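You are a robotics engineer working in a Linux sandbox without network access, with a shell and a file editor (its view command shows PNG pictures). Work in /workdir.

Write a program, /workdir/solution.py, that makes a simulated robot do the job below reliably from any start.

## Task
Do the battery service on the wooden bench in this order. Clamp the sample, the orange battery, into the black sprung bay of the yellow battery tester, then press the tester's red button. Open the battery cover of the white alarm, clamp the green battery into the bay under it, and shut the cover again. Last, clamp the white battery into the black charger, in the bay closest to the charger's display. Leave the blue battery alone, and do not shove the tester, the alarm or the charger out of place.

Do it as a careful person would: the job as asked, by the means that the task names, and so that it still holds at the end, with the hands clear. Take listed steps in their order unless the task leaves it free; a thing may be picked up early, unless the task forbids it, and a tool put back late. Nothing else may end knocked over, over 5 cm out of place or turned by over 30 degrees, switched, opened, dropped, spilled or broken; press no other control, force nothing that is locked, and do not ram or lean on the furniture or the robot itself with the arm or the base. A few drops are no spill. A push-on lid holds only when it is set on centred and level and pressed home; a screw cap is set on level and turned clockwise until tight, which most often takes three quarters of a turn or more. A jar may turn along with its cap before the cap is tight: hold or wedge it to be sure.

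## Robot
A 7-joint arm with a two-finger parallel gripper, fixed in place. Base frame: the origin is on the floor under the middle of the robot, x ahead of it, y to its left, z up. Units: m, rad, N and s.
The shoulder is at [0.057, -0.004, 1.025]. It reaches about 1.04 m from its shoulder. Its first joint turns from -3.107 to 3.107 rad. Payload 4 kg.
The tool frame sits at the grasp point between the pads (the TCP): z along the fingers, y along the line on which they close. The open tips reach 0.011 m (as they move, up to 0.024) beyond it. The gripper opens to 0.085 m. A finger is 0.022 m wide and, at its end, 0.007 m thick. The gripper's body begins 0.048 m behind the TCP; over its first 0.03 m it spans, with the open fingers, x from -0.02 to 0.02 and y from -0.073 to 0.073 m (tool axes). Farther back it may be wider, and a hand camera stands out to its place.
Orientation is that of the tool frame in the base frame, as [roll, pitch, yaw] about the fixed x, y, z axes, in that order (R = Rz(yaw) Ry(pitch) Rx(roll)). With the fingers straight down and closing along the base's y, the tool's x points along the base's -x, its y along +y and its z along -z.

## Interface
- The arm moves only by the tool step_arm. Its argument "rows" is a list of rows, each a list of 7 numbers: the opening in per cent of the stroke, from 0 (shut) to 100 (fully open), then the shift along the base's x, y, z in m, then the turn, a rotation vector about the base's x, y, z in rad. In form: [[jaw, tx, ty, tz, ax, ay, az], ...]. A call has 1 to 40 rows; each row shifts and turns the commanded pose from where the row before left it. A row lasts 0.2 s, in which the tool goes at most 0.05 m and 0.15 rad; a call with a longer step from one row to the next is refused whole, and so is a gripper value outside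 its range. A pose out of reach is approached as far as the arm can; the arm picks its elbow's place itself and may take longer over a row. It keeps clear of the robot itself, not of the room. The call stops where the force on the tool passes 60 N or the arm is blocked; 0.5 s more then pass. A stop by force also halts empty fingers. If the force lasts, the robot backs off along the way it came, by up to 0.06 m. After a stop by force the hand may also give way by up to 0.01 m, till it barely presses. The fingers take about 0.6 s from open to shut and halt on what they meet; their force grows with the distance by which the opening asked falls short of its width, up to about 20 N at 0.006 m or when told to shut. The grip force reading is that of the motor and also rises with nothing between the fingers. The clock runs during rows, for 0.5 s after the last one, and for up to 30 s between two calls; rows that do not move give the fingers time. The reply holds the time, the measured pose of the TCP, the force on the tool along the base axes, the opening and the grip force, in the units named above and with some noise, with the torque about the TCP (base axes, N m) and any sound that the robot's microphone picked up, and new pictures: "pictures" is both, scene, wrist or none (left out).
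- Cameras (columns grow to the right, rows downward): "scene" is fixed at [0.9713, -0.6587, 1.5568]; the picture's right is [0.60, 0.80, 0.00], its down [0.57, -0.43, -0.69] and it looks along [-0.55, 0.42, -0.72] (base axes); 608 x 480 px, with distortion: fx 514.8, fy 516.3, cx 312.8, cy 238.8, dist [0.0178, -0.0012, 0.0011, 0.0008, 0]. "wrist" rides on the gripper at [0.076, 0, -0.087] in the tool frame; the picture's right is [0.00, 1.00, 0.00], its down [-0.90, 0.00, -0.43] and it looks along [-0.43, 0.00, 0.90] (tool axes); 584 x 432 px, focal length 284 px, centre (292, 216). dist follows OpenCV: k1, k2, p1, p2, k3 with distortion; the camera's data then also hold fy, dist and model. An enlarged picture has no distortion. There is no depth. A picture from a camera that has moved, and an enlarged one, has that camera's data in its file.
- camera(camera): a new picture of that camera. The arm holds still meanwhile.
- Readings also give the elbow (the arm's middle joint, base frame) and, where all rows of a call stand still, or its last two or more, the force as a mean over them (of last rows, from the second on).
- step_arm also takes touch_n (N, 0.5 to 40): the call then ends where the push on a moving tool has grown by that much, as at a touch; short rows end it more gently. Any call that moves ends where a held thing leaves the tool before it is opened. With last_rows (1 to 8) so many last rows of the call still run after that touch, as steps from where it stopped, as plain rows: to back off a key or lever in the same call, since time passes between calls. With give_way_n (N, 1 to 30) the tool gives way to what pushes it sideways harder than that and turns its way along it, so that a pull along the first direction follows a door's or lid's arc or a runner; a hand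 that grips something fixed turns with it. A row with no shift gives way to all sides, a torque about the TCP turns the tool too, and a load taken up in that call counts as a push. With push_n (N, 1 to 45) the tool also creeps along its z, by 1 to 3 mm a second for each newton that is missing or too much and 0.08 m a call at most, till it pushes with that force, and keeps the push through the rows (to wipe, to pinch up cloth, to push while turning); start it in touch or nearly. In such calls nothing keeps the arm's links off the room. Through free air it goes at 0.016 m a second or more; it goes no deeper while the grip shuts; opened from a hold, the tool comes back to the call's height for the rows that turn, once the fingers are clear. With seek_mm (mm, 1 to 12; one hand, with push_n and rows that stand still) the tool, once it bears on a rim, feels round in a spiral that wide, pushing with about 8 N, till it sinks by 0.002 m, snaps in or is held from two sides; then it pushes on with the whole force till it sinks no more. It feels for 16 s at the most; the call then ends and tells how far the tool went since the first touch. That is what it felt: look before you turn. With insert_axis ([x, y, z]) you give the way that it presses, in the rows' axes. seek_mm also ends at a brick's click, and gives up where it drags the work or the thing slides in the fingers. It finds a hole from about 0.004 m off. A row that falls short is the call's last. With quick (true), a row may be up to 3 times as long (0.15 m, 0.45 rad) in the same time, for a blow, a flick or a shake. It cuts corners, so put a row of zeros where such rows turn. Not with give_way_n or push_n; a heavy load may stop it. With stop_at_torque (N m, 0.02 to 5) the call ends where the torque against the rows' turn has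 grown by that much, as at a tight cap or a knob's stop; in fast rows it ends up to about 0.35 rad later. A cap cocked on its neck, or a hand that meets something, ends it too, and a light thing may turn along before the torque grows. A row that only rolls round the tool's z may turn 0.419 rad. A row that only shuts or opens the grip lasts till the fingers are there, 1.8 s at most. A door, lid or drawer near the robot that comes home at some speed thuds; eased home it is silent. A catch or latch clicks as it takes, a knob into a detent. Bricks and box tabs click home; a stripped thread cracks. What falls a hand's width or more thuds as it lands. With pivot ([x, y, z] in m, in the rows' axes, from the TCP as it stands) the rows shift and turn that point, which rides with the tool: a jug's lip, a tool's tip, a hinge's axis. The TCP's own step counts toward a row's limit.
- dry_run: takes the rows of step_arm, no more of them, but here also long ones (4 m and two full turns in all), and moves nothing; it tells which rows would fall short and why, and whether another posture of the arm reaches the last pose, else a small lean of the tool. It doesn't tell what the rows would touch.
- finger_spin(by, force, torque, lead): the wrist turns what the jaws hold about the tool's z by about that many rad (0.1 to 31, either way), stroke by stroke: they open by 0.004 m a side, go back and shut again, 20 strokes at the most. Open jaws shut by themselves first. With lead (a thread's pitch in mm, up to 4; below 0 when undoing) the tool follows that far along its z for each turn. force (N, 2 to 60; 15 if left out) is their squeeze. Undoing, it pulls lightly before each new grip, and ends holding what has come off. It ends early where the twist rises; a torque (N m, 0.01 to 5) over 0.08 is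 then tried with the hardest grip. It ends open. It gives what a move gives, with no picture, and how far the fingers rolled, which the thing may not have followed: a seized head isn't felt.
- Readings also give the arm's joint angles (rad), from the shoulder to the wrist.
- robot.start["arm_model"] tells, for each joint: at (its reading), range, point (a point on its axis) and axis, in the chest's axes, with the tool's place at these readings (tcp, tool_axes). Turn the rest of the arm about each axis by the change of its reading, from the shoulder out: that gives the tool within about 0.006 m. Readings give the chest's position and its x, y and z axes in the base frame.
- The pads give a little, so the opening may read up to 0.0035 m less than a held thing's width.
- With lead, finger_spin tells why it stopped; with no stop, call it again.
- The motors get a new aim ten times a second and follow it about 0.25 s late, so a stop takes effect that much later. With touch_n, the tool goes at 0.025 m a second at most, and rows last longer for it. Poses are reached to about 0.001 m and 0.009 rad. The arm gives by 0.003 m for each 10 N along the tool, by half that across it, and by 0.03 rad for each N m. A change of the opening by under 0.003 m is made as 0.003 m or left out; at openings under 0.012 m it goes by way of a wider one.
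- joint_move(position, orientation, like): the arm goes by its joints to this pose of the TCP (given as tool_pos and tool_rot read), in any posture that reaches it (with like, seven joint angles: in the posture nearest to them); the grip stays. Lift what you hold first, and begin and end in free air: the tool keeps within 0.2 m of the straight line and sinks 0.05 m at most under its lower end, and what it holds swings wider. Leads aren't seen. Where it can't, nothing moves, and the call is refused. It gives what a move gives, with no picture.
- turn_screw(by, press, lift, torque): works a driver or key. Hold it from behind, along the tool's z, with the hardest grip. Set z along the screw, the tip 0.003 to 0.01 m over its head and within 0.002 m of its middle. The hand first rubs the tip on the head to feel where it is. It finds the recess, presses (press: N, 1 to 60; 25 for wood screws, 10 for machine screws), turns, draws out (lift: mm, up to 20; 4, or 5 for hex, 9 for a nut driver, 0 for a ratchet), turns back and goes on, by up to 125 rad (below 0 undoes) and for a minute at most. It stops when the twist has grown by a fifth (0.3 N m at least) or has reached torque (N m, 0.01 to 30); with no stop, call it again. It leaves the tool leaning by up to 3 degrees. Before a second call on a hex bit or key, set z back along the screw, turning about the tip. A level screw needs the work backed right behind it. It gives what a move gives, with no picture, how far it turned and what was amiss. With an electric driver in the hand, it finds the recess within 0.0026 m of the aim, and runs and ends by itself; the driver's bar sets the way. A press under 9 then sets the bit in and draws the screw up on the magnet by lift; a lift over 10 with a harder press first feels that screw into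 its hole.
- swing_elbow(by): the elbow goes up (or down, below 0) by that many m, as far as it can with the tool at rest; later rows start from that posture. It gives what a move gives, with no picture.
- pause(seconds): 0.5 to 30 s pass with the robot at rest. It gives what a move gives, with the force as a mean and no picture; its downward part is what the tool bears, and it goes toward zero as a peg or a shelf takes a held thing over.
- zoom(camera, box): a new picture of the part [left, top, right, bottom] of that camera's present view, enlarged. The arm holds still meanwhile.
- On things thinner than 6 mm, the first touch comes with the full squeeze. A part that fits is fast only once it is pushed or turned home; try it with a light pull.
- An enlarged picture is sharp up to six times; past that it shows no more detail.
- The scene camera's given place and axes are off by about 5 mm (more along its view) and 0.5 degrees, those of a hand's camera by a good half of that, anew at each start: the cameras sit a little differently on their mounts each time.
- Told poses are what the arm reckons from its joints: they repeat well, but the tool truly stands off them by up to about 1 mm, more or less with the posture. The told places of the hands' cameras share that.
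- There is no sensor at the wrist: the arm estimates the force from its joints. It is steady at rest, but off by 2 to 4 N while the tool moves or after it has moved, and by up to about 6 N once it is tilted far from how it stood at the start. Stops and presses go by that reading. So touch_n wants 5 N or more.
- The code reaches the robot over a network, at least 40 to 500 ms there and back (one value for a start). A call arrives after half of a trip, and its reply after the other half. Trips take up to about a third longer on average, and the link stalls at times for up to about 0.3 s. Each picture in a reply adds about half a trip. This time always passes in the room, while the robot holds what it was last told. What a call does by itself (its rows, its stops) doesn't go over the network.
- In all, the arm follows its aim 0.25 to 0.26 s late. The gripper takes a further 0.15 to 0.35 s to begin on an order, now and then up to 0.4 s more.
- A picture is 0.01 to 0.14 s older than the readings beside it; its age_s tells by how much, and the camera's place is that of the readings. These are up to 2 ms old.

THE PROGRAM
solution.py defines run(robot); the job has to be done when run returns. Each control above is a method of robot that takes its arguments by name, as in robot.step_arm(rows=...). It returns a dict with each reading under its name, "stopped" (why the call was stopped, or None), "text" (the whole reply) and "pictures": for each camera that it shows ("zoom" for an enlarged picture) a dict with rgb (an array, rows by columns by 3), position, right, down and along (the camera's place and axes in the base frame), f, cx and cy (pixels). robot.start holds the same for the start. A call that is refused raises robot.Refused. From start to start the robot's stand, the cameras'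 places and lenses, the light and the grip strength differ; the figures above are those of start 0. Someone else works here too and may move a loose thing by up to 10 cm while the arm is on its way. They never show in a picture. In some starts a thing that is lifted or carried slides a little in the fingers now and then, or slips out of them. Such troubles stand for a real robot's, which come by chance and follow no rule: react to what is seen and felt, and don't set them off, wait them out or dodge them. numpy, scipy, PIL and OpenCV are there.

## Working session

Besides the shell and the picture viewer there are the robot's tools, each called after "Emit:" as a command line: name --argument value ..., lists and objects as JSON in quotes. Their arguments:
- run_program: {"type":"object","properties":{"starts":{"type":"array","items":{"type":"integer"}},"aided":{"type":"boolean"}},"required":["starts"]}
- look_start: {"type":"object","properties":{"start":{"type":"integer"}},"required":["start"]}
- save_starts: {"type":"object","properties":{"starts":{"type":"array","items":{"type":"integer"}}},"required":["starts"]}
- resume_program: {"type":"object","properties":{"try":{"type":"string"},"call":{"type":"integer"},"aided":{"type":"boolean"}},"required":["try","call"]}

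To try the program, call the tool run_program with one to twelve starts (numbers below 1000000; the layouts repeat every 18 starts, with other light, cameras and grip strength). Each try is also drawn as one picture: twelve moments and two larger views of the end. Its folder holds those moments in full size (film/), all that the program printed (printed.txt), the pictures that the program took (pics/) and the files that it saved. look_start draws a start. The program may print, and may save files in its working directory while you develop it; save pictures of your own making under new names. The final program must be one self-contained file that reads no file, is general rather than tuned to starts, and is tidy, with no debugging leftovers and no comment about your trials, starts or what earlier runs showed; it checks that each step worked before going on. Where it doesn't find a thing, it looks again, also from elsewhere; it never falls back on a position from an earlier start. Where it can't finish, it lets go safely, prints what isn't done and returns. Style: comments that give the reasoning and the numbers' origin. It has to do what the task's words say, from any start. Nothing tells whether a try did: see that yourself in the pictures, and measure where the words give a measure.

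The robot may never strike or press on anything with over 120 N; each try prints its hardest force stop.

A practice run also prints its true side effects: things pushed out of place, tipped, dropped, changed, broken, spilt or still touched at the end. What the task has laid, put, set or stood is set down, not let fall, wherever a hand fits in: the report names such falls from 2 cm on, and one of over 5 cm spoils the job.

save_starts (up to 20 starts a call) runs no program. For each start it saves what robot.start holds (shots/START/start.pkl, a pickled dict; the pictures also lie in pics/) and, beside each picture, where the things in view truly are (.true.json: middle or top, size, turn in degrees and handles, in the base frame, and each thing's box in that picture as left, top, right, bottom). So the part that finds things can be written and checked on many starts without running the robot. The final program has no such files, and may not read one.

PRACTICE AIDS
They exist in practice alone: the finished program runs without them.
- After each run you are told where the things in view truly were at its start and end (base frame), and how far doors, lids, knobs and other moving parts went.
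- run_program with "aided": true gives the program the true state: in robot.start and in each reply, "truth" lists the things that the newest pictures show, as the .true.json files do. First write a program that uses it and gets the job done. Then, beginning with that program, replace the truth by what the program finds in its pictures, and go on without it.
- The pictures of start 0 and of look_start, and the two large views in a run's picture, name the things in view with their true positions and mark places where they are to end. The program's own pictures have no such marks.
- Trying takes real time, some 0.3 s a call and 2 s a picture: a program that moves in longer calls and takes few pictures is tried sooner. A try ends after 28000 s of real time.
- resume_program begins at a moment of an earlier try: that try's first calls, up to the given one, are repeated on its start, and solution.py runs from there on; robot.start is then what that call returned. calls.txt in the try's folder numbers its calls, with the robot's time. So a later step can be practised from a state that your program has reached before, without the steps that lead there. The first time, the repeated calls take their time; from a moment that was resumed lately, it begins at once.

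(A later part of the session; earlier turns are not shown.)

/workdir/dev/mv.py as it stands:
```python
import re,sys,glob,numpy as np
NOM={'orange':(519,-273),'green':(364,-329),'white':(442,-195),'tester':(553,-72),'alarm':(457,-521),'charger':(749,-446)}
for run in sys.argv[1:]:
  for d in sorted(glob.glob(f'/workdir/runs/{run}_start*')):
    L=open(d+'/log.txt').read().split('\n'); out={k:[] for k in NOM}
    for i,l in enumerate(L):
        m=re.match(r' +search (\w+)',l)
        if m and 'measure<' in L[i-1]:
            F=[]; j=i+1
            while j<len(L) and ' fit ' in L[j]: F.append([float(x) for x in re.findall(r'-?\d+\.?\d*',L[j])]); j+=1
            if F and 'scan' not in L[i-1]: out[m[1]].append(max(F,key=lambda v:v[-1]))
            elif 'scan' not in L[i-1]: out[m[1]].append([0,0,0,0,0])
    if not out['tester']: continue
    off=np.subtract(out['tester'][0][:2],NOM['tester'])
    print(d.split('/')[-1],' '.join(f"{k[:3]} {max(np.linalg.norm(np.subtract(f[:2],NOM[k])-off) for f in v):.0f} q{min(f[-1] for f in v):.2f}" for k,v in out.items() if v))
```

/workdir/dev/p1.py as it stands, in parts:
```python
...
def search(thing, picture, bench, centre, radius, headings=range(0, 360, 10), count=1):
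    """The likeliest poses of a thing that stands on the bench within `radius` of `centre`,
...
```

Emit:
run_program --starts '[1008,23005,345678,77777,512340,900003,64021,130011,250014,8881,47112,719999]'

```text
start 1008: the program ran to its end; ended at 457 s after 214 calls; force stops 0; side effects: none; picture: runs/022_start1008/film.png
truly, at the start (base frame, m): rechargeable battery middle [0.519, -0.273, 0.857], turned 135.0 degrees; battery tester bay top [0.553, -0.072, 0.866], turned 45.0 degrees; battery tester test button middle [0.598, -0.081, 0.868], slid to -0.0 (shut 0.0, open 0.002); alarm battery cover middle [0.458, -0.522, 0.882], turned to -0.0 degrees (shut 0.0, open 105.0); rechargeable battery middle [0.364, -0.329, 0.857], turned -45.0 degrees; alarm battery bay top [0.457, -0.521, 0.862], turned -135.0 degrees; rechargeable battery middle [0.442, -0.195, 0.857], turned 135.0 degrees; charger front bay top [0.749, -0.446, 0.87], turned -135.0 degrees; rechargeable battery middle [0.35, -0.244, 0.857], turned 135.0 degrees; alarm test button middle [0.405, -0.5, 0.884], slid to -0.0 (shut 0.0, open 0.002); battery tester middle [0.567, -0.087, 0.863], turned 45.0 degrees; carbon monoxide alarm middle [0.437, -0.5, 0.866], turned -135.0 degrees; toothbrush head middle [0.656, -0.578, 1.05], turned -135.0 degrees; electric toothbrush power button middle [0.646, -0.569, 0.957], slid to -0.0 (shut 0.0, open 0.002); blusher brush middle [0.714, -0.134, 0.863], turned 50.0 degrees; electric toothbrush middle [0.657, -0.58, 0.937], turned -135.0 degrees
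truly, at the end (base frame, m): rechargeable battery middle [0.555, -0.069, 0.873], turned -46.0 degrees; battery tester bay top [0.555, -0.069, 0.866], turned 43.0 degrees; battery tester test button middle [0.6, -0.079, 0.868], slid to -0.0 (shut 0.0, open 0.002); alarm battery cover middle [0.46, -0.529, 0.882], turned to -0.0 degrees (shut 0.0, open 105.0); alarm battery bay top [0.458, -0.527, 0.862], turned -136.0 degrees; rechargeable battery middle [0.75, -0.45, 0.877], turned 135.0 degrees; charger front bay top [0.75, -0.449, 0.87], turned -135.0 degrees; charger rear bay spring middle [0.793, -0.455, 0.876], slid to -0.0 (shut 0.0, open 0.002); battery charger middle [0.753, -0.452, 0.865], turned -135.0 degrees; toothbrush head middle [0.656, -0.578, 1.05], turned -135.0 degrees; brush washer ribbed disc middle [0.877, -0.333, 0.894], turned to -0.0 degrees (shut 0.0, open 360.0); brush washer power button middle [0.828, -0.284, 0.89], slid to -0.0 (shut 0.0, open 0.002); brush washer middle [0.868, -0.324, 0.898], turned -135.0 degrees; electric toothbrush middle [0.657, -0.58, 0.937], turned -135.0 degrees; battery charger cord middle [0.869, -0.53, 0.86]; battery charger plug middle [0.939, -0.564, 0.921], turned -135.0 degrees
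truly, parts that move: battery tester test button slides from 0 (shut) to 2 (open) mm: -0 at the start, -0 to 1.7 on the way, -0 at the end; alarm battery cover turns from 0 (shut) to 105 (open) degrees: -0 at the start, -0 to 105 on the way, -0 at the end; alarm test button slides from 0 (shut) to 2 (open) mm: -0 at the start, -0 to -0 on the way, -0 at the end; electric toothbrush power button slides from 0 (shut) to 2 (open) mm: -0 at the start, -0 to -0 on the way, -0 at the end; battery tester bay spring slides from 0 (shut) to 2 (open) mm: -0 at the start, -0 to -0 on the way, -0 at the end; brush washer power button slides from 0 (shut) to 2 (open) mm: -0 at the start, -0 to -0 on the way, -0 at the end; charger front bay spring slides from 0 (shut) to 2 (open) mm: -0 at the start, -0 to 1.6 on the way, 1.5 at the end; steriliser box start button slides from 0 (shut) to 2 (open) mm: -0 at the start, -0 to -0 on the way, -0 at the end
The battery service is done.

start 23005: the program ran to its end; ended at 379 s after 217 calls; force stops 0; side effects: none; picture: runs/022_start23005/film.png
truly, at the start (base frame, m): rechargeable battery middle [0.413, -0.237, 0.857], turned 135.0 degrees; battery tester bay top [0.447, -0.037, 0.866], turned 45.0 degrees; battery tester test button middle [0.492, -0.045, 0.868], slid to -0.0 (shut 0.0, open 0.002); alarm battery cover middle [0.352, -0.487, 0.882], turned to -0.0 degrees (shut 0.0, open 105.0); rechargeable battery middle [0.258, -0.293, 0.857], turned -45.0 degrees; alarm battery bay top [0.351, -0.485, 0.862], turned -135.0 degrees; rechargeable battery middle [0.336, -0.159, 0.857], turned 135.0 degrees; charger front bay top [0.643, -0.41, 0.87], turned -135.0 degrees; battery tester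 middle [0.461, -0.051, 0.863], turned 45.0 degrees; blusher brush middle [0.608, -0.099, 0.863], turned 50.0 degrees; rechargeable battery middle [0.244, -0.209, 0.857], turned 135.0 degrees; foundation brush middle [0.651, -0.142, 0.86], turned 50.0 degrees; brush washer power button middle [0.722, -0.248, 0.89], slid to -0.0 (shut 0.0, open 0.002); carbon monoxide alarm middle [0.33, -0.465, 0.866], turned -135.0 degrees; alarm test button middle [0.299, -0.465, 0.884], slid to -0.0 (shut 0.0, open 0.002); battery charger middle [0.647, -0.414, 0.865], turned -135.0 degrees
truly, at the end (base frame, m): alarm battery cover middle [0.354, -0.492, 0.882], turned to -0.0 degrees (shut 0.0, open 105.0); alarm battery bay top [0.352, -0.49, 0.862], turned -136.0 degrees; rechargeable battery middle [0.643, -0.413, 0.877], turned 134.0 degrees; charger front bay top [0.643, -0.412, 0.87], turned -135.0 degrees; charger rear bay spring middle [0.685, -0.418, 0.876], slid to -0.0 (shut 0.0, open 0.002); battery charger middle [0.646, -0.415, 0.865], turned -135.0 degrees; brush washer ribbed disc middle [0.771, -0.297, 0.894], turned to -0.0 degrees (shut 0.0, open 360.0); toothbrush head middle [0.55, -0.543, 1.05], turned -135.0 degrees; brush washer power button middle [0.722, -0.248, 0.89], slid to -0.0 (shut 0.0, open 0.002); brush washer middle [0.762, -0.288, 0.898], turned -135.0 degrees; electric toothbrush middle [0.551, -0.545, 0.937], turned -135.0 degrees; battery charger cord middle [0.762, -0.494, 0.86]; battery charger plug middle [0.833, -0.529, 0.921], turned -135.0 degrees; toothbrush charger middle [0.551, -0.545, 0.866], turned -135.0 degrees; brush washer cord middle [0.884, -0.375, 0.861]; foundation brush middle [0.651, -0.142, 0.86], turned 50.0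 degrees
truly, parts that move: battery tester test button slides from 0 (shut) to 2 (open) mm: -0 at the start, -0 to 1.6 on the way, -0 at the end; alarm battery cover turns from 0 (shut) to 105 (open) degrees: -0 at the start, -0 to 105 on the way, -0 at the end; brush washer power button slides from 0 (shut) to 2 (open) mm: -0 at the start, -0 to -0 on the way, -0 at the end; alarm test button slides from 0 (shut) to 2 (open) mm: -0 at the start, -0 to -0 on the way, -0 at the end; battery tester bay spring slides from 0 (shut) to 2 (open) mm: -0 at the start, -0 to -0 on the way, -0 at the end; charger front bay spring slides from 0 (shut) to 2 (open) mm: -0 at the start, -0 to 1.7 on the way, 1.6 at the end; steriliser box start button slides from 0 (shut) to 2 (open) mm: -0 at the start, -0 to -0 on the way, -0 at the end; alarm battery bay spring slides from 0 (shut) to 2 (open) mm: -0 at the start, -0 to 1.4 on the way, 1.4 at the end
The battery service is done.

start 345678: the program ran to its end; ended at 409 s after 214 calls; force stops 0; side effects: none; picture: runs/022_start345678/film.png
truly, at the start (base frame, m): rechargeable battery middle [0.519, -0.273, 0.857], turned 135.0 degrees; battery tester bay top [0.553, -0.072, 0.866], turned 45.0 degrees; battery tester test button middle [0.598, -0.081, 0.868], slid to -0.0 (shut 0.0, open 0.002); alarm battery cover middle [0.458, -0.522, 0.882], turned to -0.0 degrees (shut 0.0, open 105.0); rechargeable battery middle [0.364, -0.329, 0.857], turned -45.0 degrees; alarm battery bay top [0.457, -0.521, 0.862], turned -135.0 degrees; rechargeable battery middle [0.442, -0.195, 0.857], turned 135.0 degrees; charger front bay top [0.749, -0.446, 0.87], turned -135.0 degrees; rechargeable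 battery middle [0.35, -0.244, 0.857], turned 135.0 degrees; alarm test button middle [0.405, -0.5, 0.884], slid to -0.0 (shut 0.0, open 0.002); carbon monoxide alarm middle [0.437, -0.5, 0.866], turned -135.0 degrees; battery tester middle [0.567, -0.087, 0.863], turned 45.0 degrees; toothbrush head middle [0.656, -0.578, 1.05], turned -135.0 degrees; electric toothbrush middle [0.657, -0.58, 0.937], turned -135.0 degrees
truly, at the end (base frame, m): rechargeable battery middle [0.557, -0.071, 0.873], turned -46.0 degrees; battery tester bay top [0.557, -0.07, 0.866], turned 44.0 degrees; battery tester test button middle [0.602, -0.08, 0.868], slid to -0.0 (shut 0.0, open 0.002); alarm battery cover middle [0.458, -0.527, 0.882], turned to -0.0 degrees (shut 0.0, open 105.0); alarm battery bay top [0.456, -0.525, 0.862], turned -136.0 degrees; rechargeable battery middle [0.747, -0.447, 0.877], turned 135.0 degrees; charger front bay top [0.747, -0.447, 0.87], turned -134.0 degrees; charger rear bay spring middle [0.789, -0.452, 0.876], slid to -0.0 (shut 0.0, open 0.002); battery charger middle [0.75, -0.45, 0.865], turned -134.0 degrees; toothbrush head middle [0.656, -0.578, 1.05], turned -135.0 degrees; brush washer ribbed disc middle [0.877, -0.333, 0.894], turned to -0.0 degrees (shut 0.0, open 360.0); brush washer power button middle [0.828, -0.284, 0.89], slid to -0.0 (shut 0.0, open 0.002); brush washer middle [0.868, -0.324, 0.898], turned -135.0 degrees; electric toothbrush middle [0.657, -0.58, 0.937], turned -135.0 degrees; battery charger cord middle [0.867, -0.528, 0.861]; battery charger plug middle [0.939, -0.564, 0.921], turned -135.0 degrees
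truly, parts that move: battery tester test button slides from 0 (shut) to 2 (open) mm: -0 at the start, -0 to 1 on the way, -0 at the end; alarm battery cover turns from 0 (shut) to 105 (open) degrees: -0 at the start, -0 to 105 on the way, -0 at the end; alarm test button slides from 0 (shut) to 2 (open) mm: -0 at the start, -0 to -0 on the way, -0 at the end; battery tester bay spring slides from 0 (shut) to 2 (open) mm: -0 at the start, -0 to -0 on the way, -0 at the end; brush washer power button slides from 0 (shut) to 2 (open) mm: -0 at the start, -0 to -0 on the way, -0 at the end; charger front bay spring slides from 0 (shut) to 2 (open) mm: -0 at the start, -0 to 1.6 on the way, 1.6 at the end; electric toothbrush power button slides from 0 (shut) to 2 (open) mm: -0 at the start, -0 to -0 on the way, -0 at the end; steriliser box start button slides from 0 (shut) to 2 (open) mm: -0 at the start, -0 to -0 on the way, -0 at the end
The battery service is done.

start 77777: the program ran to its end; ended at 404 s after 222 calls; force stops 0; side effects: none; picture: runs/022_start77777/film.png
truly, at the start (base frame, m): rechargeable battery middle [0.449, -0.273, 0.857], turned 135.0 degrees; battery tester bay top [0.482, -0.072, 0.866], turned 45.0 degrees; battery tester test button middle [0.527, -0.081, 0.868], slid to -0.0 (shut 0.0, open 0.002); alarm battery cover middle [0.388, -0.522, 0.882], turned to -0.0 degrees (shut 0.0, open 105.0); rechargeable battery middle [0.294, -0.329, 0.857], turned -45.0 degrees; alarm battery bay top [0.386, -0.521, 0.862], turned -135.0 degrees; rechargeable battery middle [0.371, -0.195, 0.857], turned 135.0 degrees; charger front bay top [0.679, -0.446, 0.87], turned -135.0 degrees; rechargeable battery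 middle [0.279, -0.244, 0.857], turned 135.0 degrees; alarm test button middle [0.334, -0.5, 0.884], slid to -0.0 (shut 0.0, open 0.002); carbon monoxide alarm middle [0.366, -0.5, 0.866], turned -135.0 degrees; battery tester middle [0.497, -0.087, 0.863], turned 45.0 degrees; toothbrush head middle [0.585, -0.578, 1.05], turned -135.0 degrees; electric toothbrush middle [0.587, -0.58, 0.937], turned -135.0 degrees; blusher brush middle [0.643, -0.134, 0.863], turned 50.0 degrees; battery charger middle [0.682, -0.449, 0.865], turned -135.0 degrees
truly, at the end (base frame, m): alarm battery cover middle [0.392, -0.531, 0.882], turned to -0.0 degrees (shut 0.0, open 105.0); alarm battery bay top [0.391, -0.529, 0.862], turned -135.0 degrees; rechargeable battery middle [0.679, -0.447, 0.877], turned 133.0 degrees; charger front bay top [0.679, -0.446, 0.87], turned -135.0 degrees; charger rear bay spring middle [0.722, -0.453, 0.876], slid to -0.0 (shut 0.0, open 0.002); battery charger middle [0.682, -0.45, 0.865], turned -135.0 degrees; brush washer ribbed disc middle [0.806, -0.333, 0.894], turned to -0.0 degrees (shut 0.0, open 360.0); toothbrush head middle [0.585, -0.578, 1.05], turned -135.0 degrees; brush washer power button middle [0.757, -0.284, 0.89], slid to -0.0 (shut 0.0, open 0.002); brush washer middle [0.797, -0.324, 0.898], turned -135.0 degrees; electric toothbrush middle [0.587, -0.58, 0.937], turned -135.0 degrees; battery charger cord middle [0.798, -0.529, 0.86]; battery charger plug middle [0.868, -0.564, 0.921], turned -135.0 degrees; toothbrush charger middle [0.587, -0.58, 0.866], turned -135.0 degrees; brush washer cord middle [0.919, -0.41, 0.861]; foundation brush middle [0.686, -0.177, 0.86], turned 50.0 degrees
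truly, parts that move: battery tester test button slides from 0 (shut) to 2 (open) mm: -0 at the start, -0 to 0.9 on the way, -0 at the end; alarm battery cover turns from 0 (shut) to 105 (open) degrees: -0 at the start, -0 to 105 on the way, -0 at the end; alarm test button slides from 0 (shut) to 2 (open) mm: -0 at the start, -0 to -0 on the way, -0 at the end; battery tester bay spring slides from 0 (shut) to 2 (open) mm: -0 at the start, -0 to -0 on the way, -0 at the end; steriliser box start button slides from 0 (shut) to 2 (open) mm: -0 at the start, -0 to -0 on the way, -0 at the end; brush washer ribbed disc turns from 0 (shut) to 360 (open) degrees: -0 at the start, -0 to -0 on the way, -0 at the end; charger front bay spring slides from 0 (shut) to 2 (open) mm: -0 at the start, -0 to -0 on the way, -0 at the end; brush washer power button slides from 0 (shut) to 2 (open) mm: -0 at the start, -0 to -0 on the way, -0 at the end
The battery service is done.

start 512340: the program ran to its end; ended at 363 s after 210 calls; force stops 0; side effects: none; picture: runs/022_start512340/film.png
truly, at the start (base frame, m): rechargeable battery middle [0.519, -0.273, 0.857], turned 135.0 degrees; battery tester bay top [0.553, -0.072, 0.866], turned 45.0 degrees; battery tester test button middle [0.598, -0.081, 0.868], slid to -0.0 (shut 0.0, open 0.002); alarm battery cover middle [0.458, -0.522, 0.882], turned to -0.0 degrees (shut 0.0, open 105.0); rechargeable battery middle [0.364, -0.329, 0.857], turned -45.0 degrees; alarm battery bay top [0.457, -0.521, 0.862], turned -135.0 degrees; rechargeable battery middle [0.442, -0.195, 0.857], turned 135.0 degrees; charger front bay top [0.749, -0.446, 0.87], turned -135.0 degrees; rechargeable battery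 middle [0.35, -0.244, 0.857], turned 135.0 degrees; alarm test button middle [0.405, -0.5, 0.884], slid to -0.0 (shut 0.0, open 0.002); carbon monoxide alarm middle [0.437, -0.5, 0.866], turned -135.0 degrees; battery tester middle [0.567, -0.087, 0.863], turned 45.0 degrees; toothbrush head middle [0.656, -0.578, 1.05], turned -135.0 degrees; blusher brush middle [0.714, -0.134, 0.863], turned 50.0 degrees; electric toothbrush middle [0.657, -0.58, 0.937], turned -135.0 degrees; foundation brush middle [0.757, -0.177, 0.86], turned 50.0 degrees
truly, at the end (base frame, m): rechargeable battery middle [0.555, -0.069, 0.873], turned -45.0 degrees; battery tester bay top [0.555, -0.07, 0.866], turned 44.0 degrees; battery tester test button middle [0.6, -0.079, 0.868], slid to -0.0 (shut 0.0, open 0.002); alarm battery cover middle [0.46, -0.528, 0.882], turned to -0.0 degrees (shut 0.0, open 105.0); alarm battery bay top [0.458, -0.526, 0.862], turned -136.0 degrees; rechargeable battery middle [0.754, -0.453, 0.877], turned 129.0 degrees; charger front bay top [0.754, -0.452, 0.87], turned -138.0 degrees; charger rear bay spring middle [0.796, -0.461, 0.876], slid to -0.0 (shut 0.0, open 0.002); battery charger middle [0.757, -0.456, 0.865], turned -138.0 degrees; brush washer ribbed disc middle [0.877, -0.333, 0.894], turned to -0.0 degrees (shut 0.0, open 360.0); toothbrush head middle [0.656, -0.578, 1.05], turned -135.0 degrees; brush washer power button middle [0.828, -0.284, 0.89], slid to -0.0 (shut 0.0, open 0.002); brush washer middle [0.868, -0.324, 0.898], turned -135.0 degrees; electric toothbrush middle [0.657, -0.58, 0.937], turned -135.0 degrees; battery charger cord middle [0.869, -0.533, 0.86]; battery charger plug middle [0.939, -0.564, 0.921], turned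 -135.0 degrees
truly, parts that move: battery tester test button slides from 0 (shut) to 2 (open) mm: -0 at the start, -0 to 1.3 on the way, -0 at the end; alarm battery cover turns from 0 (shut) to 105 (open) degrees: -0 at the start, -0 to 105 on the way, -0 at the end; alarm test button slides from 0 (shut) to 2 (open) mm: -0 at the start, -0 to -0 on the way, -0 at the end; battery tester bay spring slides from 0 (shut) to 2 (open) mm: -0 at the start, -0 to -0 on the way, -0 at the end; brush washer ribbed disc turns from 0 (shut) to 360 (open) degrees: -0 at the start, -0 to -0 on the way, -0 at the end; electric toothbrush power button slides from 0 (shut) to 2 (open) mm: -0 at the start, -0 to -0 on the way, -0 at the end; brush washer power button slides from 0 (shut) to 2 (open) mm: -0 at the start, -0 to -0 on the way, -0 at the end; charger front bay spring slides from 0 (shut) to 2 (open) mm: -0 at the start, -0 to 1.8 on the way, 1.8 at the end
The battery service is done.

start 900003: the program ran to its end; ended at 378 s after 213 calls; force stops 0; side effects: none; picture: runs/022_start900003/film.png
truly, at the start (base frame, m): rechargeable battery middle [0.519, -0.273, 0.857], turned 135.0 degrees; battery tester bay top [0.553, -0.072, 0.866], turned 45.0 degrees; battery tester test button middle [0.598, -0.081, 0.868], slid to -0.0 (shut 0.0, open 0.002); alarm battery cover middle [0.458, -0.522, 0.882], turned to -0.0 degrees (shut 0.0, open 105.0); rechargeable battery middle [0.364, -0.329, 0.857], turned -45.0 degrees; alarm battery bay top [0.457, -0.521, 0.862], turned -135.0 degrees; rechargeable battery middle [0.442, -0.195, 0.857], turned 135.0 degrees; charger front bay top [0.749, -0.446, 0.87], turned -135.0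 degrees; rechargeable battery middle [0.35, -0.244, 0.857], turned 135.0 degrees; battery tester middle [0.567, -0.087, 0.863], turned 45.0 degrees; alarm test button middle [0.405, -0.5, 0.884], slid to -0.0 (shut 0.0, open 0.002); carbon monoxide alarm middle [0.437, -0.5, 0.866], turned -135.0 degrees; blusher brush middle [0.714, -0.134, 0.863], turned 50.0 degrees
truly, at the end (base frame, m): alarm battery cover middle [0.459, -0.526, 0.882], turned to -0.0 degrees (shut 0.0, open 105.0); alarm battery bay top [0.458, -0.524, 0.862], turned -136.0 degrees; rechargeable battery middle [0.749, -0.449, 0.877], turned 135.0 degrees; charger front bay top [0.749, -0.448, 0.87], turned -135.0 degrees; charger rear bay spring middle [0.792, -0.455, 0.876], slid to -0.0 (shut 0.0, open 0.002); battery charger middle [0.752, -0.452, 0.865], turned -135.0 degrees; toothbrush head middle [0.656, -0.578, 1.05], turned -135.0 degrees; brush washer ribbed disc middle [0.877, -0.333, 0.894], turned to -0.0 degrees (shut 0.0, open 360.0); brush washer power button middle [0.828, -0.284, 0.89], slid to -0.0 (shut 0.0, open 0.002); brush washer middle [0.868, -0.324, 0.898], turned -135.0 degrees; electric toothbrush middle [0.657, -0.58, 0.937], turned -135.0 degrees; battery charger cord middle [0.868, -0.53, 0.86]; battery charger plug middle [0.939, -0.564, 0.921], turned -135.0 degrees; toothbrush charger middle [0.657, -0.58, 0.866], turned -135.0 degrees; brush washer cord middle [0.99, -0.41, 0.861]; foundation brush middle [0.757, -0.177, 0.86], turned 50.0 degrees
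truly, parts that move: battery tester test button slides from 0 (shut) to 2 (open) mm: -0 at the start, -0 to 1.7 on the way, -0 at the end; alarm battery cover turns from 0 (shut) to 105 (open) degrees: -0 at the start, -0 to 104.4 on the way, -0 at the end; alarm test button slides from 0 (shut) to 2 (open) mm: -0 at the start, -0 to -0 on the way, -0 at the end; battery tester bay spring slides from 0 (shut) to 2 (open) mm: -0 at the start, -0 to -0 on the way, -0 at the end; steriliser box start button slides from 0 (shut) to 2 (open) mm: -0 at the start, -0 to -0 on the way, -0 at the end; charger front bay spring slides from 0 (shut) to 2 (open) mm: -0 at the start, -0 to 1.5 on the way, 1.4 at the end; electric toothbrush power button slides from 0 (shut) to 2 (open) mm: -0 at the start, -0 to -0 on the way, -0 at the end; brush washer power button slides from 0 (shut) to 2 (open) mm: -0 at the start, -0 to -0 on the way, -0 at the end
The battery service is done.

start 64021: the program ran to its end; ended at 372 s after 214 calls; force stops 0; side effects: none; picture: runs/022_start64021/film.png
truly, at the start (base frame, m): rechargeable battery middle [0.413, -0.237, 0.857], turned 135.0 degrees; battery tester bay top [0.447, -0.037, 0.866], turned 45.0 degrees; battery tester test button middle [0.492, -0.045, 0.868], slid to -0.0 (shut 0.0, open 0.002); alarm battery cover middle [0.352, -0.487, 0.882], turned to -0.0 degrees (shut 0.0, open 105.0); rechargeable battery middle [0.258, -0.293, 0.857], turned -45.0 degrees; alarm battery bay top [0.351, -0.485, 0.862], turned -135.0 degrees; rechargeable battery middle [0.336, -0.159, 0.857], turned 135.0 degrees; charger front bay top [0.643, -0.41, 0.87], turned -135.0 degrees; battery tester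 middle [0.461, -0.051, 0.863], turned 45.0 degrees; blusher brush middle [0.608, -0.099, 0.863], turned 50.0 degrees; foundation brush middle [0.651, -0.142, 0.86], turned 50.0 degrees; rechargeable battery middle [0.244, -0.209, 0.857], turned 135.0 degrees; brush washer power button middle [0.722, -0.248, 0.89], slid to -0.0 (shut 0.0, open 0.002); nail buffer middle [0.778, 0.056, 0.861], turned 37.0 degrees; brush washer middle [0.762, -0.288, 0.898], turned -135.0 degrees; steriliser box start button middle [0.845, -0.124, 0.892], slid to -0.0 (shut 0.0, open 0.002)
truly, at the end (base frame, m): rechargeable battery middle [0.449, -0.033, 0.873], turned -46.0 degrees; battery tester bay top [0.449, -0.034, 0.866], turned 44.0 degrees; battery tester test button middle [0.494, -0.043, 0.868], slid to -0.0 (shut 0.0, open 0.002); alarm battery cover middle [0.356, -0.495, 0.882], turned to -0.0 degrees (shut 0.0, open 105.0); alarm battery bay top [0.354, -0.494, 0.862], turned -136.0 degrees; rechargeable battery middle [0.642, -0.412, 0.877], turned 135.0 degrees; charger front bay top [0.642, -0.412, 0.87], turned -134.0 degrees; charger rear bay spring middle [0.685, -0.418, 0.876], slid to -0.0 (shut 0.0, open 0.002); battery charger middle [0.646, -0.415, 0.865], turned -134.0 degrees; brush washer ribbed disc middle [0.771, -0.297, 0.894], turned to -0.0 degrees (shut 0.0, open 360.0); toothbrush head middle [0.55, -0.543, 1.05], turned -135.0 degrees; brush washer power button middle [0.722, -0.248, 0.89], slid to -0.0 (shut 0.0, open 0.002); brush washer middle [0.762, -0.288, 0.898], turned -135.0 degrees; electric toothbrush power button middle [0.54, -0.534, 0.957], slid to -0.0 (shut 0.0, open 0.002); electric toothbrush middle [0.551, -0.545, 0.937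], turned -135.0 degrees; battery charger cord middle [0.762, -0.494, 0.86]
truly, parts that move: battery tester test button slides from 0 (shut) to 2 (open) mm: -0 at the start, -0 to 1.4 on the way, -0 at the end; alarm battery cover turns from 0 (shut) to 105 (open) degrees: -0 at the start, -0 to 105 on the way, -0 at the end; brush washer power button slides from 0 (shut) to 2 (open) mm: -0 at the start, -0 to -0 on the way, -0 at the end; steriliser box start button slides from 0 (shut) to 2 (open) mm: -0 at the start, -0 to -0 on the way, -0 at the end; battery tester bay spring slides from 0 (shut) to 2 (open) mm: -0 at the start, -0 to -0 on the way, -0 at the end; alarm test button slides from 0 (shut) to 2 (open) mm: -0 at the start, -0 to -0 on the way, -0 at the end; electric toothbrush power button slides from 0 (shut) to 2 (open) mm: -0 at the start, -0 to -0 on the way, -0 at the end; charger front bay spring slides from 0 (shut) to 2 (open) mm: -0 at the start, -0 to 1.6 on the way, 1.5 at the end
The battery service is done.

start 130011: the program ran to its end; ended at 409 s after 220 calls; force stops 0; side effects: none; picture: runs/022_start130011/film.png
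truly, at the start (base frame, m): rechargeable battery middle [0.449, -0.273, 0.857], turned 135.0 degrees; battery tester bay top [0.482, -0.072, 0.866], turned 45.0 degrees; battery tester test button middle [0.527, -0.081, 0.868], slid to -0.0 (shut 0.0, open 0.002); alarm battery cover middle [0.388, -0.522, 0.882], turned to -0.0 degrees (shut 0.0, open 105.0); rechargeable battery middle [0.294, -0.329, 0.857], turned -45.0 degrees; alarm battery bay top [0.386, -0.521, 0.862], turned -135.0 degrees; rechargeable battery middle [0.371, -0.195, 0.857], turned 135.0 degrees; charger front bay top [0.679, -0.446, 0.87], turned -135.0 degrees; rechargeable battery middle [0.279, -0.244, 0.857], turned 135.0 degrees; battery tester middle [0.497, -0.087, 0.863], turned 45.0 degrees; blusher brush middle [0.643, -0.134, 0.863], turned 50.0 degrees; alarm test button middle [0.334, -0.5, 0.884], slid to -0.0 (shut 0.0, open 0.002); foundation brush middle [0.686, -0.177, 0.86], turned 50.0 degrees; carbon monoxide alarm middle [0.366, -0.5, 0.866], turned -135.0 degrees; toothbrush head middle [0.585, -0.578, 1.05], turned -135.0 degrees; brush washer power button middle [0.757, -0.284, 0.89], slid to -0.0 (shut 0.0, open 0.002)
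truly, at the end (base frame, m): rechargeable battery middle [0.484, -0.068, 0.873], turned -46.0 degrees; battery tester bay top [0.484, -0.069, 0.866], turned 44.0 degrees; battery tester test button middle [0.529, -0.078, 0.868], slid to -0.0 (shut 0.0, open 0.002); alarm battery cover middle [0.389, -0.529, 0.882], turned to -0.0 degrees (shut 0.0, open 105.0); alarm battery bay top [0.388, -0.527, 0.862], turned -137.0 degrees; rechargeable battery middle [0.678, -0.448, 0.877], turned 135.0 degrees; charger front bay top [0.678, -0.447, 0.87], turned -135.0 degrees; charger rear bay spring middle [0.721, -0.453, 0.876], slid to -0.0 (shut 0.0, open 0.002); battery charger middle [0.682, -0.45, 0.865], turned -135.0 degrees; brush washer ribbed disc middle [0.806, -0.333, 0.894], turned to -0.0 degrees (shut 0.0, open 360.0); toothbrush head middle [0.585, -0.578, 1.05], turned -135.0 degrees; brush washer power button middle [0.757, -0.284, 0.89], slid to -0.0 (shut 0.0, open 0.002); brush washer middle [0.797, -0.324, 0.898], turned -135.0 degrees; electric toothbrush power button middle [0.576, -0.569, 0.957], slid to -0.0 (shut 0.0, open 0.002); electric toothbrush middle [0.587, -0.58, 0.937], turned -135.0 degrees; battery charger cord middle [0.797, -0.529, 0.86]
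truly, parts that move: battery tester test button slides from 0 (shut) to 2 (open) mm: -0 at the start, -0 to 1.4 on the way, -0 at the end; alarm battery cover turns from 0 (shut) to 105 (open) degrees: -0 at the start, -0 to 105 on the way, -0 at the end; alarm test button slides from 0 (shut) to 2 (open) mm: -0 at the start, -0 to -0 on the way, -0 at the end; brush washer power button slides from 0 (shut) to 2 (open) mm: -0 at the start, -0 to -0 on the way, -0 at the end; battery tester bay spring slides from 0 (shut) to 2 (open) mm: -0 at the start, -0 to -0 on the way, -0 at the end; charger front bay spring slides from 0 (shut) to 2 (open) mm: -0 at the start, -0 to 1.5 on the way, 1.5 at the end; steriliser box start button slides from 0 (shut) to 2 (open) mm: -0 at the start, -0 to -0 on the way, -0 at the end; electric toothbrush power button slides from 0 (shut) to 2 (open) mm: -0 at the start, -0 to -0 on the way, -0 at the end
The battery service is done.

start 250014: the program ran to its end; ended at 406 s after 232 calls; force stops 0; side effects: none; picture: runs/022_start250014/film.png
truly, at the start (base frame, m): rechargeable battery middle [0.449, -0.273, 0.857], turned 135.0 degrees; battery tester bay top [0.482, -0.072, 0.866], turned 45.0 degrees; battery tester test button middle [0.527, -0.081, 0.868], slid to -0.0 (shut 0.0, open 0.002); alarm battery cover middle [0.388, -0.522, 0.882], turned to -0.0 degrees (shut 0.0, open 105.0); rechargeable battery middle [0.294, -0.329, 0.857], turned -45.0 degrees; alarm battery bay top [0.386, -0.521, 0.862], turned -135.0 degrees; rechargeable battery middle [0.371, -0.195, 0.857], turned 135.0 degrees; charger front bay top [0.679, -0.446, 0.87], turned -135.0 degrees; rechargeable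 battery middle [0.279, -0.244, 0.857], turned 135.0 degrees; alarm test button middle [0.334, -0.5, 0.884], slid to -0.0 (shut 0.0, open 0.002); carbon monoxide alarm middle [0.366, -0.5, 0.866], turned -135.0 degrees
truly, at the end (base frame, m): rechargeable battery middle [0.485, -0.068, 0.873], turned -46.0 degrees; battery tester bay top [0.485, -0.068, 0.866], turned 43.0 degrees; battery tester test button middle [0.53, -0.078, 0.868], slid to -0.0 (shut 0.0, open 0.002); alarm battery cover middle [0.39, -0.528, 0.882], turned to -0.0 degrees (shut 0.0, open 105.0); alarm battery bay top [0.388, -0.526, 0.862], turned -136.0 degrees; rechargeable battery middle [0.676, -0.449, 0.877], turned 135.0 degrees; charger front bay top [0.677, -0.448, 0.87], turned -134.0 degrees; charger rear bay spring middle [0.719, -0.454, 0.876], slid to -0.0 (shut 0.0, open 0.002); battery charger middle [0.68, -0.452, 0.865], turned -134.0 degrees; brush washer ribbed disc middle [0.806, -0.333, 0.894], turned to -0.0 degrees (shut 0.0, open 360.0); toothbrush head middle [0.585, -0.578, 1.05], turned -135.0 degrees; brush washer power button middle [0.757, -0.284, 0.89], slid to -0.0 (shut 0.0, open 0.002); brush washer middle [0.797, -0.324, 0.898], turned -135.0 degrees; electric toothbrush power button middle [0.576, -0.569, 0.957], slid to -0.0 (shut 0.0, open 0.002); electric toothbrush middle [0.587, -0.58, 0.937], turned -135.0 degrees; battery charger cord middle [0.797, -0.529, 0.86]
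truly, parts that move: battery tester test button slides from 0 (shut) to 2 (open) mm: -0 at the start, -0 to 1.7 on the way, -0 at the end; alarm battery cover turns from 0 (shut) to 105 (open) degrees: -0 at the start, -0 to 105 on the way, -0 at the end; alarm test button slides from 0 (shut) to 2 (open) mm: -0 at the start, -0 to -0 on the way, -0 at the end; battery tester bay spring slides from 0 (shut) to 2 (open) mm: -0 at the start, -0 to 1.5 on the way, 1.4 at the end; brush washer power button slides from 0 (shut) to 2 (open) mm: -0 at the start, -0 to -0 on the way, -0 at the end; brush washer ribbed disc turns from 0 (shut) to 360 (open) degrees: -0 at the start, -0 to -0 on the way, -0 at the end; charger front bay spring slides from 0 (shut) to 2 (open) mm: -0 at the start, -0 to -0 on the way, -0 at the end; electric toothbrush power button slides from 0 (shut) to 2 (open) mm: -0 at the start, -0 to -0 on the way, -0 at the end
The battery service is done.

start 8881: the program ran to its end; ended at 477 s after 227 calls; force stops 0; side effects: none; picture: runs/022_start8881/film.png
truly, at the start (base frame, m): rechargeable battery middle [0.413, -0.237, 0.857], turned 135.0 degrees; battery tester bay top [0.447, -0.037, 0.866], turned 45.0 degrees; battery tester test button middle [0.492, -0.045, 0.868], slid to -0.0 (shut 0.0, open 0.002); alarm battery cover middle [0.352, -0.487, 0.882], turned to -0.0 degrees (shut 0.0, open 105.0); rechargeable battery middle [0.258, -0.293, 0.857], turned -45.0 degrees; alarm battery bay top [0.351, -0.485, 0.862], turned -135.0 degrees; rechargeable battery middle [0.336, -0.159, 0.857], turned 135.0 degrees; charger front bay top [0.643, -0.41, 0.87], turned -135.0 degrees; battery tester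 middle [0.461, -0.051, 0.863], turned 45.0 degrees; blusher brush middle [0.608, -0.099, 0.863], turned 50.0 degrees; rechargeable battery middle [0.244, -0.209, 0.857], turned 135.0 degrees; foundation brush middle [0.651, -0.142, 0.86], turned 50.0 degrees; brush washer power button middle [0.722, -0.248, 0.89], slid to -0.0 (shut 0.0, open 0.002); charger front bay spring middle [0.661, -0.392, 0.876], slid to -0.0 (shut 0.0, open 0.002); carbon monoxide alarm middle [0.33, -0.465, 0.866], turned -135.0 degrees; battery charger middle [0.647, -0.414, 0.865], turned -135.0 degrees
truly, at the end (base frame, m): rechargeable battery middle [0.45, -0.034, 0.873], turned -45.0 degrees; battery tester bay top [0.449, -0.034, 0.866], turned 44.0 degrees; battery tester test button middle [0.494, -0.043, 0.868], slid to -0.0 (shut 0.0, open 0.002); alarm battery cover middle [0.351, -0.494, 0.882], turned to -0.0 degrees (shut 0.0, open 105.0); alarm battery bay top [0.35, -0.492, 0.862], turned -137.0 degrees; rechargeable battery middle [0.642, -0.413, 0.877], turned 135.0 degrees; charger front bay top [0.642, -0.412, 0.87], turned -135.0 degrees; charger rear bay spring middle [0.685, -0.419, 0.876], slid to -0.0 (shut 0.0, open 0.002); battery charger middle [0.646, -0.416, 0.865], turned -135.0 degrees; brush washer ribbed disc middle [0.771, -0.297, 0.894], turned to -0.0 degrees (shut 0.0, open 360.0); toothbrush head middle [0.55, -0.543, 1.05], turned -135.0 degrees; brush washer power button middle [0.722, -0.248, 0.89], slid to -0.0 (shut 0.0, open 0.002); brush washer middle [0.762, -0.288, 0.898], turned -135.0 degrees; electric toothbrush middle [0.551, -0.545, 0.937], turned -135.0 degrees; battery charger cord middle [0.762, -0.494, 0.86]; battery charger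 plug middle [0.833, -0.529, 0.921], turned -135.0 degrees
truly, parts that move: battery tester test button slides from 0 (shut) to 2 (open) mm: -0 at the start, -0 to 1.7 on the way, -0 at the end; alarm battery cover turns from 0 (shut) to 105 (open) degrees: -0 at the start, -0 to 105 on the way, -0 at the end; brush washer power button slides from 0 (shut) to 2 (open) mm: -0 at the start, -0 to -0 on the way, -0 at the end; charger front bay spring slides from 0 (shut) to 2 (open) mm: -0 at the start, -0 to 1.5 on the way, 1.5 at the end; battery tester bay spring slides from 0 (shut) to 2 (open) mm: -0 at the start, -0 to -0 on the way, -0 at the end; alarm test button slides from 0 (shut) to 2 (open) mm: -0 at the start, -0 to -0 on the way, -0 at the end; steriliser box start button slides from 0 (shut) to 2 (open) mm: -0 at the start, -0 to -0 on the way, -0 at the end; alarm battery bay spring slides from 0 (shut) to 2 (open) mm: -0 at the start, -0 to 1.5 on the way, 1.4 at the end
The battery service is done.

start 47112: the program ran to its end; ended at 393 s after 211 calls; force stops 0; side effects: none; picture: runs/022_start47112/film.png
truly, at the start (base frame, m): rechargeable battery middle [0.519, -0.273, 0.857], turned 135.0 degrees; battery tester bay top [0.553, -0.072, 0.866], turned 45.0 degrees; battery tester test button middle [0.598, -0.081, 0.868], slid to -0.0 (shut 0.0, open 0.002); alarm battery cover middle [0.458, -0.522, 0.882], turned to -0.0 degrees (shut 0.0, open 105.0); rechargeable battery middle [0.364, -0.329, 0.857], turned -45.0 degrees; alarm battery bay top [0.457, -0.521, 0.862], turned -135.0 degrees; rechargeable battery middle [0.442, -0.195, 0.857], turned 135.0 degrees; charger front bay top [0.749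, -0.446, 0.87], turned -135.0 degrees; rechargeable battery middle [0.35, -0.244, 0.857], turned 135.0 degrees; alarm test button middle [0.405, -0.5, 0.884], slid to -0.0 (shut 0.0, open 0.002); carbon monoxide alarm middle [0.437, -0.5, 0.866], turned -135.0 degrees; battery tester middle [0.567, -0.087, 0.863], turned 45.0 degrees; toothbrush head middle [0.656, -0.578, 1.05], turned -135.0 degrees; electric toothbrush middle [0.657, -0.58, 0.937], turned -135.0 degrees
truly, at the end (base frame, m): rechargeable battery middle [0.556, -0.069, 0.873], turned -45.0 degrees; battery tester bay top [0.555, -0.069, 0.866], turned 44.0 degrees; battery tester test button middle [0.6, -0.079, 0.868], slid to -0.0 (shut 0.0, open 0.002); alarm battery cover middle [0.462, -0.531, 0.882], turned to -0.0 degrees (shut 0.0, open 105.0); alarm battery bay top [0.46, -0.529, 0.862], turned -137.0 degrees; rechargeable battery middle [0.753, -0.451, 0.877], turned 132.0 degrees; charger front bay top [0.752, -0.45, 0.87], turned -137.0 degrees; charger rear bay spring middle [0.795, -0.458, 0.876], slid to -0.0 (shut 0.0, open 0.002); battery charger middle [0.756, -0.454, 0.865], turned -137.0 degrees; brush washer ribbed disc middle [0.877, -0.333, 0.894], turned to -0.0 degrees (shut 0.0, open 360.0); toothbrush head middle [0.656, -0.578, 1.05], turned -135.0 degrees; brush washer power button middle [0.828, -0.284, 0.89], slid to -0.0 (shut 0.0, open 0.002); brush washer middle [0.868, -0.324, 0.898], turned -135.0 degrees; electric toothbrush middle [0.657, -0.58, 0.937], turned -135.0 degrees; battery charger cord middle [0.869, -0.532, 0.86]; battery charger plug middle [0.939, -0.564, 0.921], turned -135.0 degrees
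truly, parts that move: battery tester test button slides from 0 (shut) to 2 (open) mm: -0 at the start, -0 to 1.8 on the way, -0 at the end; alarm battery cover turns from 0 (shut) to 105 (open) degrees: -0 at the start, -0 to 105 on the way, -0 at the end; alarm test button slides from 0 (shut) to 2 (open) mm: -0 at the start, -0 to -0 on the way, -0 at the end; battery tester bay spring slides from 0 (shut) to 2 (open) mm: -0 at the start, -0 to -0 on the way, -0 at the end; brush washer power button slides from 0 (shut) to 2 (open) mm: -0 at the start, -0 to -0 on the way, -0 at the end; electric toothbrush power button slides from 0 (shut) to 2 (open) mm: -0 at the start, -0 to -0 on the way, -0 at the end; charger front bay spring slides from 0 (shut) to 2 (open) mm: -0 at the start, -0 to 1.6 on the way, 1.6 at the end; steriliser box start button slides from 0 (shut) to 2 (open) mm: -0 at the start, -0 to -0 on the way, -0 at the end
The battery service is done.

start 719999: the program ran to its end; ended at 417 s after 221 calls; force stops 0; side effects: none; picture: runs/022_start719999/film.png
truly, at the start (base frame, m): rechargeable battery middle [0.449, -0.273, 0.857], turned 135.0 degrees; battery tester bay top [0.482, -0.072, 0.866], turned 45.0 degrees; battery tester test button middle [0.527, -0.081, 0.868], slid to -0.0 (shut 0.0, open 0.002); alarm battery cover middle [0.388, -0.522, 0.882], turned to -0.0 degrees (shut 0.0, open 105.0); rechargeable battery middle [0.294, -0.329, 0.857], turned -45.0 degrees; alarm battery bay top [0.386, -0.521, 0.862], turned -135.0 degrees; rechargeable battery middle [0.371, -0.195, 0.857], turned 135.0 degrees; charger front bay top [0.679, -0.446, 0.87], turned -135.0 degrees; battery tester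 middle [0.497, -0.087, 0.863], turned 45.0 degrees; rechargeable battery middle [0.279, -0.244, 0.857], turned 135.0 degrees; blusher brush middle [0.643, -0.134, 0.863], turned 50.0 degrees; foundation brush middle [0.686, -0.177, 0.86], turned 50.0 degrees; alarm test button middle [0.334, -0.5, 0.884], slid to -0.0 (shut 0.0, open 0.002); carbon monoxide alarm middle [0.366, -0.5, 0.866], turned -135.0 degrees; toothbrush head middle [0.585, -0.578, 1.05], turned -135.0 degrees; brush washer power button middle [0.757, -0.284, 0.89], slid to -0.0 (shut 0.0, open 0.002)
truly, at the end (base frame, m): rechargeable battery middle [0.484, -0.069, 0.873], turned -46.0 degrees; battery tester bay top [0.484, -0.07, 0.866], turned 44.0 degrees; battery tester test button middle [0.529, -0.079, 0.868], slid to -0.0 (shut 0.0, open 0.002); alarm battery cover middle [0.389, -0.527, 0.882], turned to -0.0 degrees (shut 0.0, open 105.0); alarm battery bay top [0.387, -0.526, 0.862], turned -136.0 degrees; rechargeable battery middle [0.678, -0.448, 0.877], turned 135.0 degrees; charger front bay top [0.678, -0.447, 0.87], turned -135.0 degrees; charger rear bay spring middle [0.72, -0.454, 0.876], slid to -0.0 (shut 0.0, open 0.002); battery charger middle [0.681, -0.451, 0.865], turned -135.0 degrees; brush washer ribbed disc middle [0.806, -0.333, 0.894], turned to -0.0 degrees (shut 0.0, open 360.0); toothbrush head middle [0.585, -0.578, 1.05], turned -135.0 degrees; brush washer power button middle [0.757, -0.284, 0.89], slid to -0.0 (shut 0.0, open 0.002); brush washer middle [0.797, -0.324, 0.898], turned -135.0 degrees; electric toothbrush power button middle [0.576, -0.569, 0.957], slid to -0.0 (shut 0.0, open 0.002); electric toothbrush middle [0.587, -0.58, 0.937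], turned -135.0 degrees; battery charger cord middle [0.797, -0.529, 0.86]
truly, parts that move: battery tester test button slides from 0 (shut) to 2 (open) mm: -0 at the start, -0 to 0.9 on the way, -0 at the end; alarm battery cover turns from 0 (shut) to 105 (open) degrees: -0 at the start, -0 to 105 on the way, -0 at the end; alarm test button slides from 0 (shut) to 2 (open) mm: -0 at the start, -0 to -0 on the way, -0 at the end; brush washer power button slides from 0 (shut) to 2 (open) mm: -0 at the start, -0 to -0 on the way, -0 at the end; battery tester bay spring slides from 0 (shut) to 2 (open) mm: -0 at the start, -0 to -0 on the way, -0 at the end; charger front bay spring slides from 0 (shut) to 2 (open) mm: -0 at the start, -0 to 1.5 on the way, 1.5 at the end; steriliser box start button slides from 0 (shut) to 2 (open) mm: -0 at the start, -0 to -0 on the way, -0 at the end; electric toothbrush power button slides from 0 (shut) to 2 (open) mm: -0 at the start, -0 to -0 on the way, -0 at the end
The battery service is done.
```

```bash
cd /workdir/dev && cat > odd.py <<'EOF'
# prints only what is out of the ordinary in a run
import re,sys,glob
for d in sorted(glob.glob(f'/workdir/runs/{sys.argv[1]}_start*')):
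    L=open(d+'/log.txt').read().split('\n'); A=[l[1:] for l in L if l.startswith('@')]; o=[]
    for a in A:
        v=[float(x) for x in re.findall(r'-?\d+\.?\d*',a)]
        if 'False' in a or 'NONE' in a or a.startswith(('PUT','RES','DROP')): o.append(a)
        elif a.startswith('hand') and (abs(v[0])>1.5 or v[1]<0.7): o.append(a)
        elif a.startswith('bay') and (v[0]<-0.7 or abs(v[1])>1.7 or abs(v[2])>2.5 or v[3]<0.72): o.append(a)
        elif a.startswith('touch') and abs(v[0])>1.3: o.append(a)
        elif a.startswith('18N') and not -1.7<v[1]<0.5: o.append(a)
        elif a.startswith('40N'): o.append(a)
    o+=[l[:12]+l[-60:] for l in L if re.search('thud|passed its|REFUSED|out of reach|blocked',l)]
    print(d.split('_')[-1],sum(bool(re.match(r'\d',l)) for l in L),'cov',*[a.split()[1] for a in A if a.startswith('cover')],'|','; '.join(o),'|',open(d+'/printed.txt').read()[-200:].strip().replace('The battery service is ',''))
EOF
python odd.py 022; python mv.py 022
```

```text
start1008 214 cov -2 45 101 101 12 -1 | 18N 5.0; 18N -1.8 | done.
start130011 220 cov -1 43 100 103 13 -1 |  | done.
start23005 217 cov -1 46 101 101 11 -1 |  | done.
start250014 232 cov 0 39 -2 100 100 11 0 |  | done.
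start345678 214 cov -1 43 103 103 12 0 | 18N -1.9; 18N -1.7; 18N -2.1; 18N -1.7 | done.
start47112 211 cov -2 42 103 103 12 0 | 18N -1.8; 18N -1.8 | done.
start512340 210 cov -1 44 100 103 11 0 | bay 0.3 0.4 -2.6 q0.97; 18N -2.1; 18N -2.2 | done.
start64021 214 cov -1 46 101 100 11 0 |  | done.
start719999 221 cov 0 44 100 100 12 -1 |  | done.
start77777 222 cov -2 42 101 101 11 -1 | 18N 5.7 | done.
start8881 227 cov -1 43 100 103 11 -1 | 18N 4.8 | done.
start900003 213 cov -2 42 100 100 12 -1 | 18N -1.7 | done.
022_start1008 ora 1 q0.97 gre 1 q0.83 whi 1 q0.97 tes 3 q0.88 ala 8 q0.89 cha 3 q0.79
022_start130011 ora 1 q0.97 gre 1 q0.81 whi 1 q0.95 tes 4 q0.87 ala 6 q0.85 cha 1 q0.76
022_start23005 ora 1 q0.97 gre 1 q0.81 whi 1 q0.97 tes 3 q0.94 ala 4 q0.87 cha 1 q0.78
022_start250014 ora 1 q0.99 gre 1 q0.97 whi 1 q0.98 tes 5 q0.91 ala 5 q0.90 cha 2 q0.77
022_start345678 ora 2 q0.99 gre 0 q0.83 whi 1 q0.97 tes 4 q0.91 ala 4 q0.83 cha 2 q0.78
022_start47112 ora 1 q0.97 gre 0 q0.81 whi 1 q0.97 tes 4 q0.88 ala 9 q0.88 cha 6 q0.79
022_start512340 ora 1 q0.97 gre 1 q0.94 whi 1 q0.95 tes 3 q0.89 ala 5 q0.89 cha 8 q0.79
022_start64021 ora 1 q0.96 gre 1 q0.77 whi 0 q0.97 tes 3 q0.89 ala 10 q0.86 cha 2 q0.74
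022_start719999 ora 1 q0.99 gre 0 q0.86 whi 0 q0.95 tes 3 q0.90 ala 5 q0.90 cha 2 q0.77
022_start77777 ora 1 q0.96 gre 1 q0.92 whi 1 q0.95 tes 4 q0.90 ala 10 q0.89 cha 1 q0.77
022_start8881 ora 1 q0.97 gre 0 q0.90 whi 1 q0.97 tes 3 q0.95 ala 7 q0.90 cha 2 q0.77
022_start900003 ora 1 q0.95 gre 0 q0.75 whi 1 q0.94 tes 3 q0.92 ala 4 q0.86 cha 3 q0.77
```

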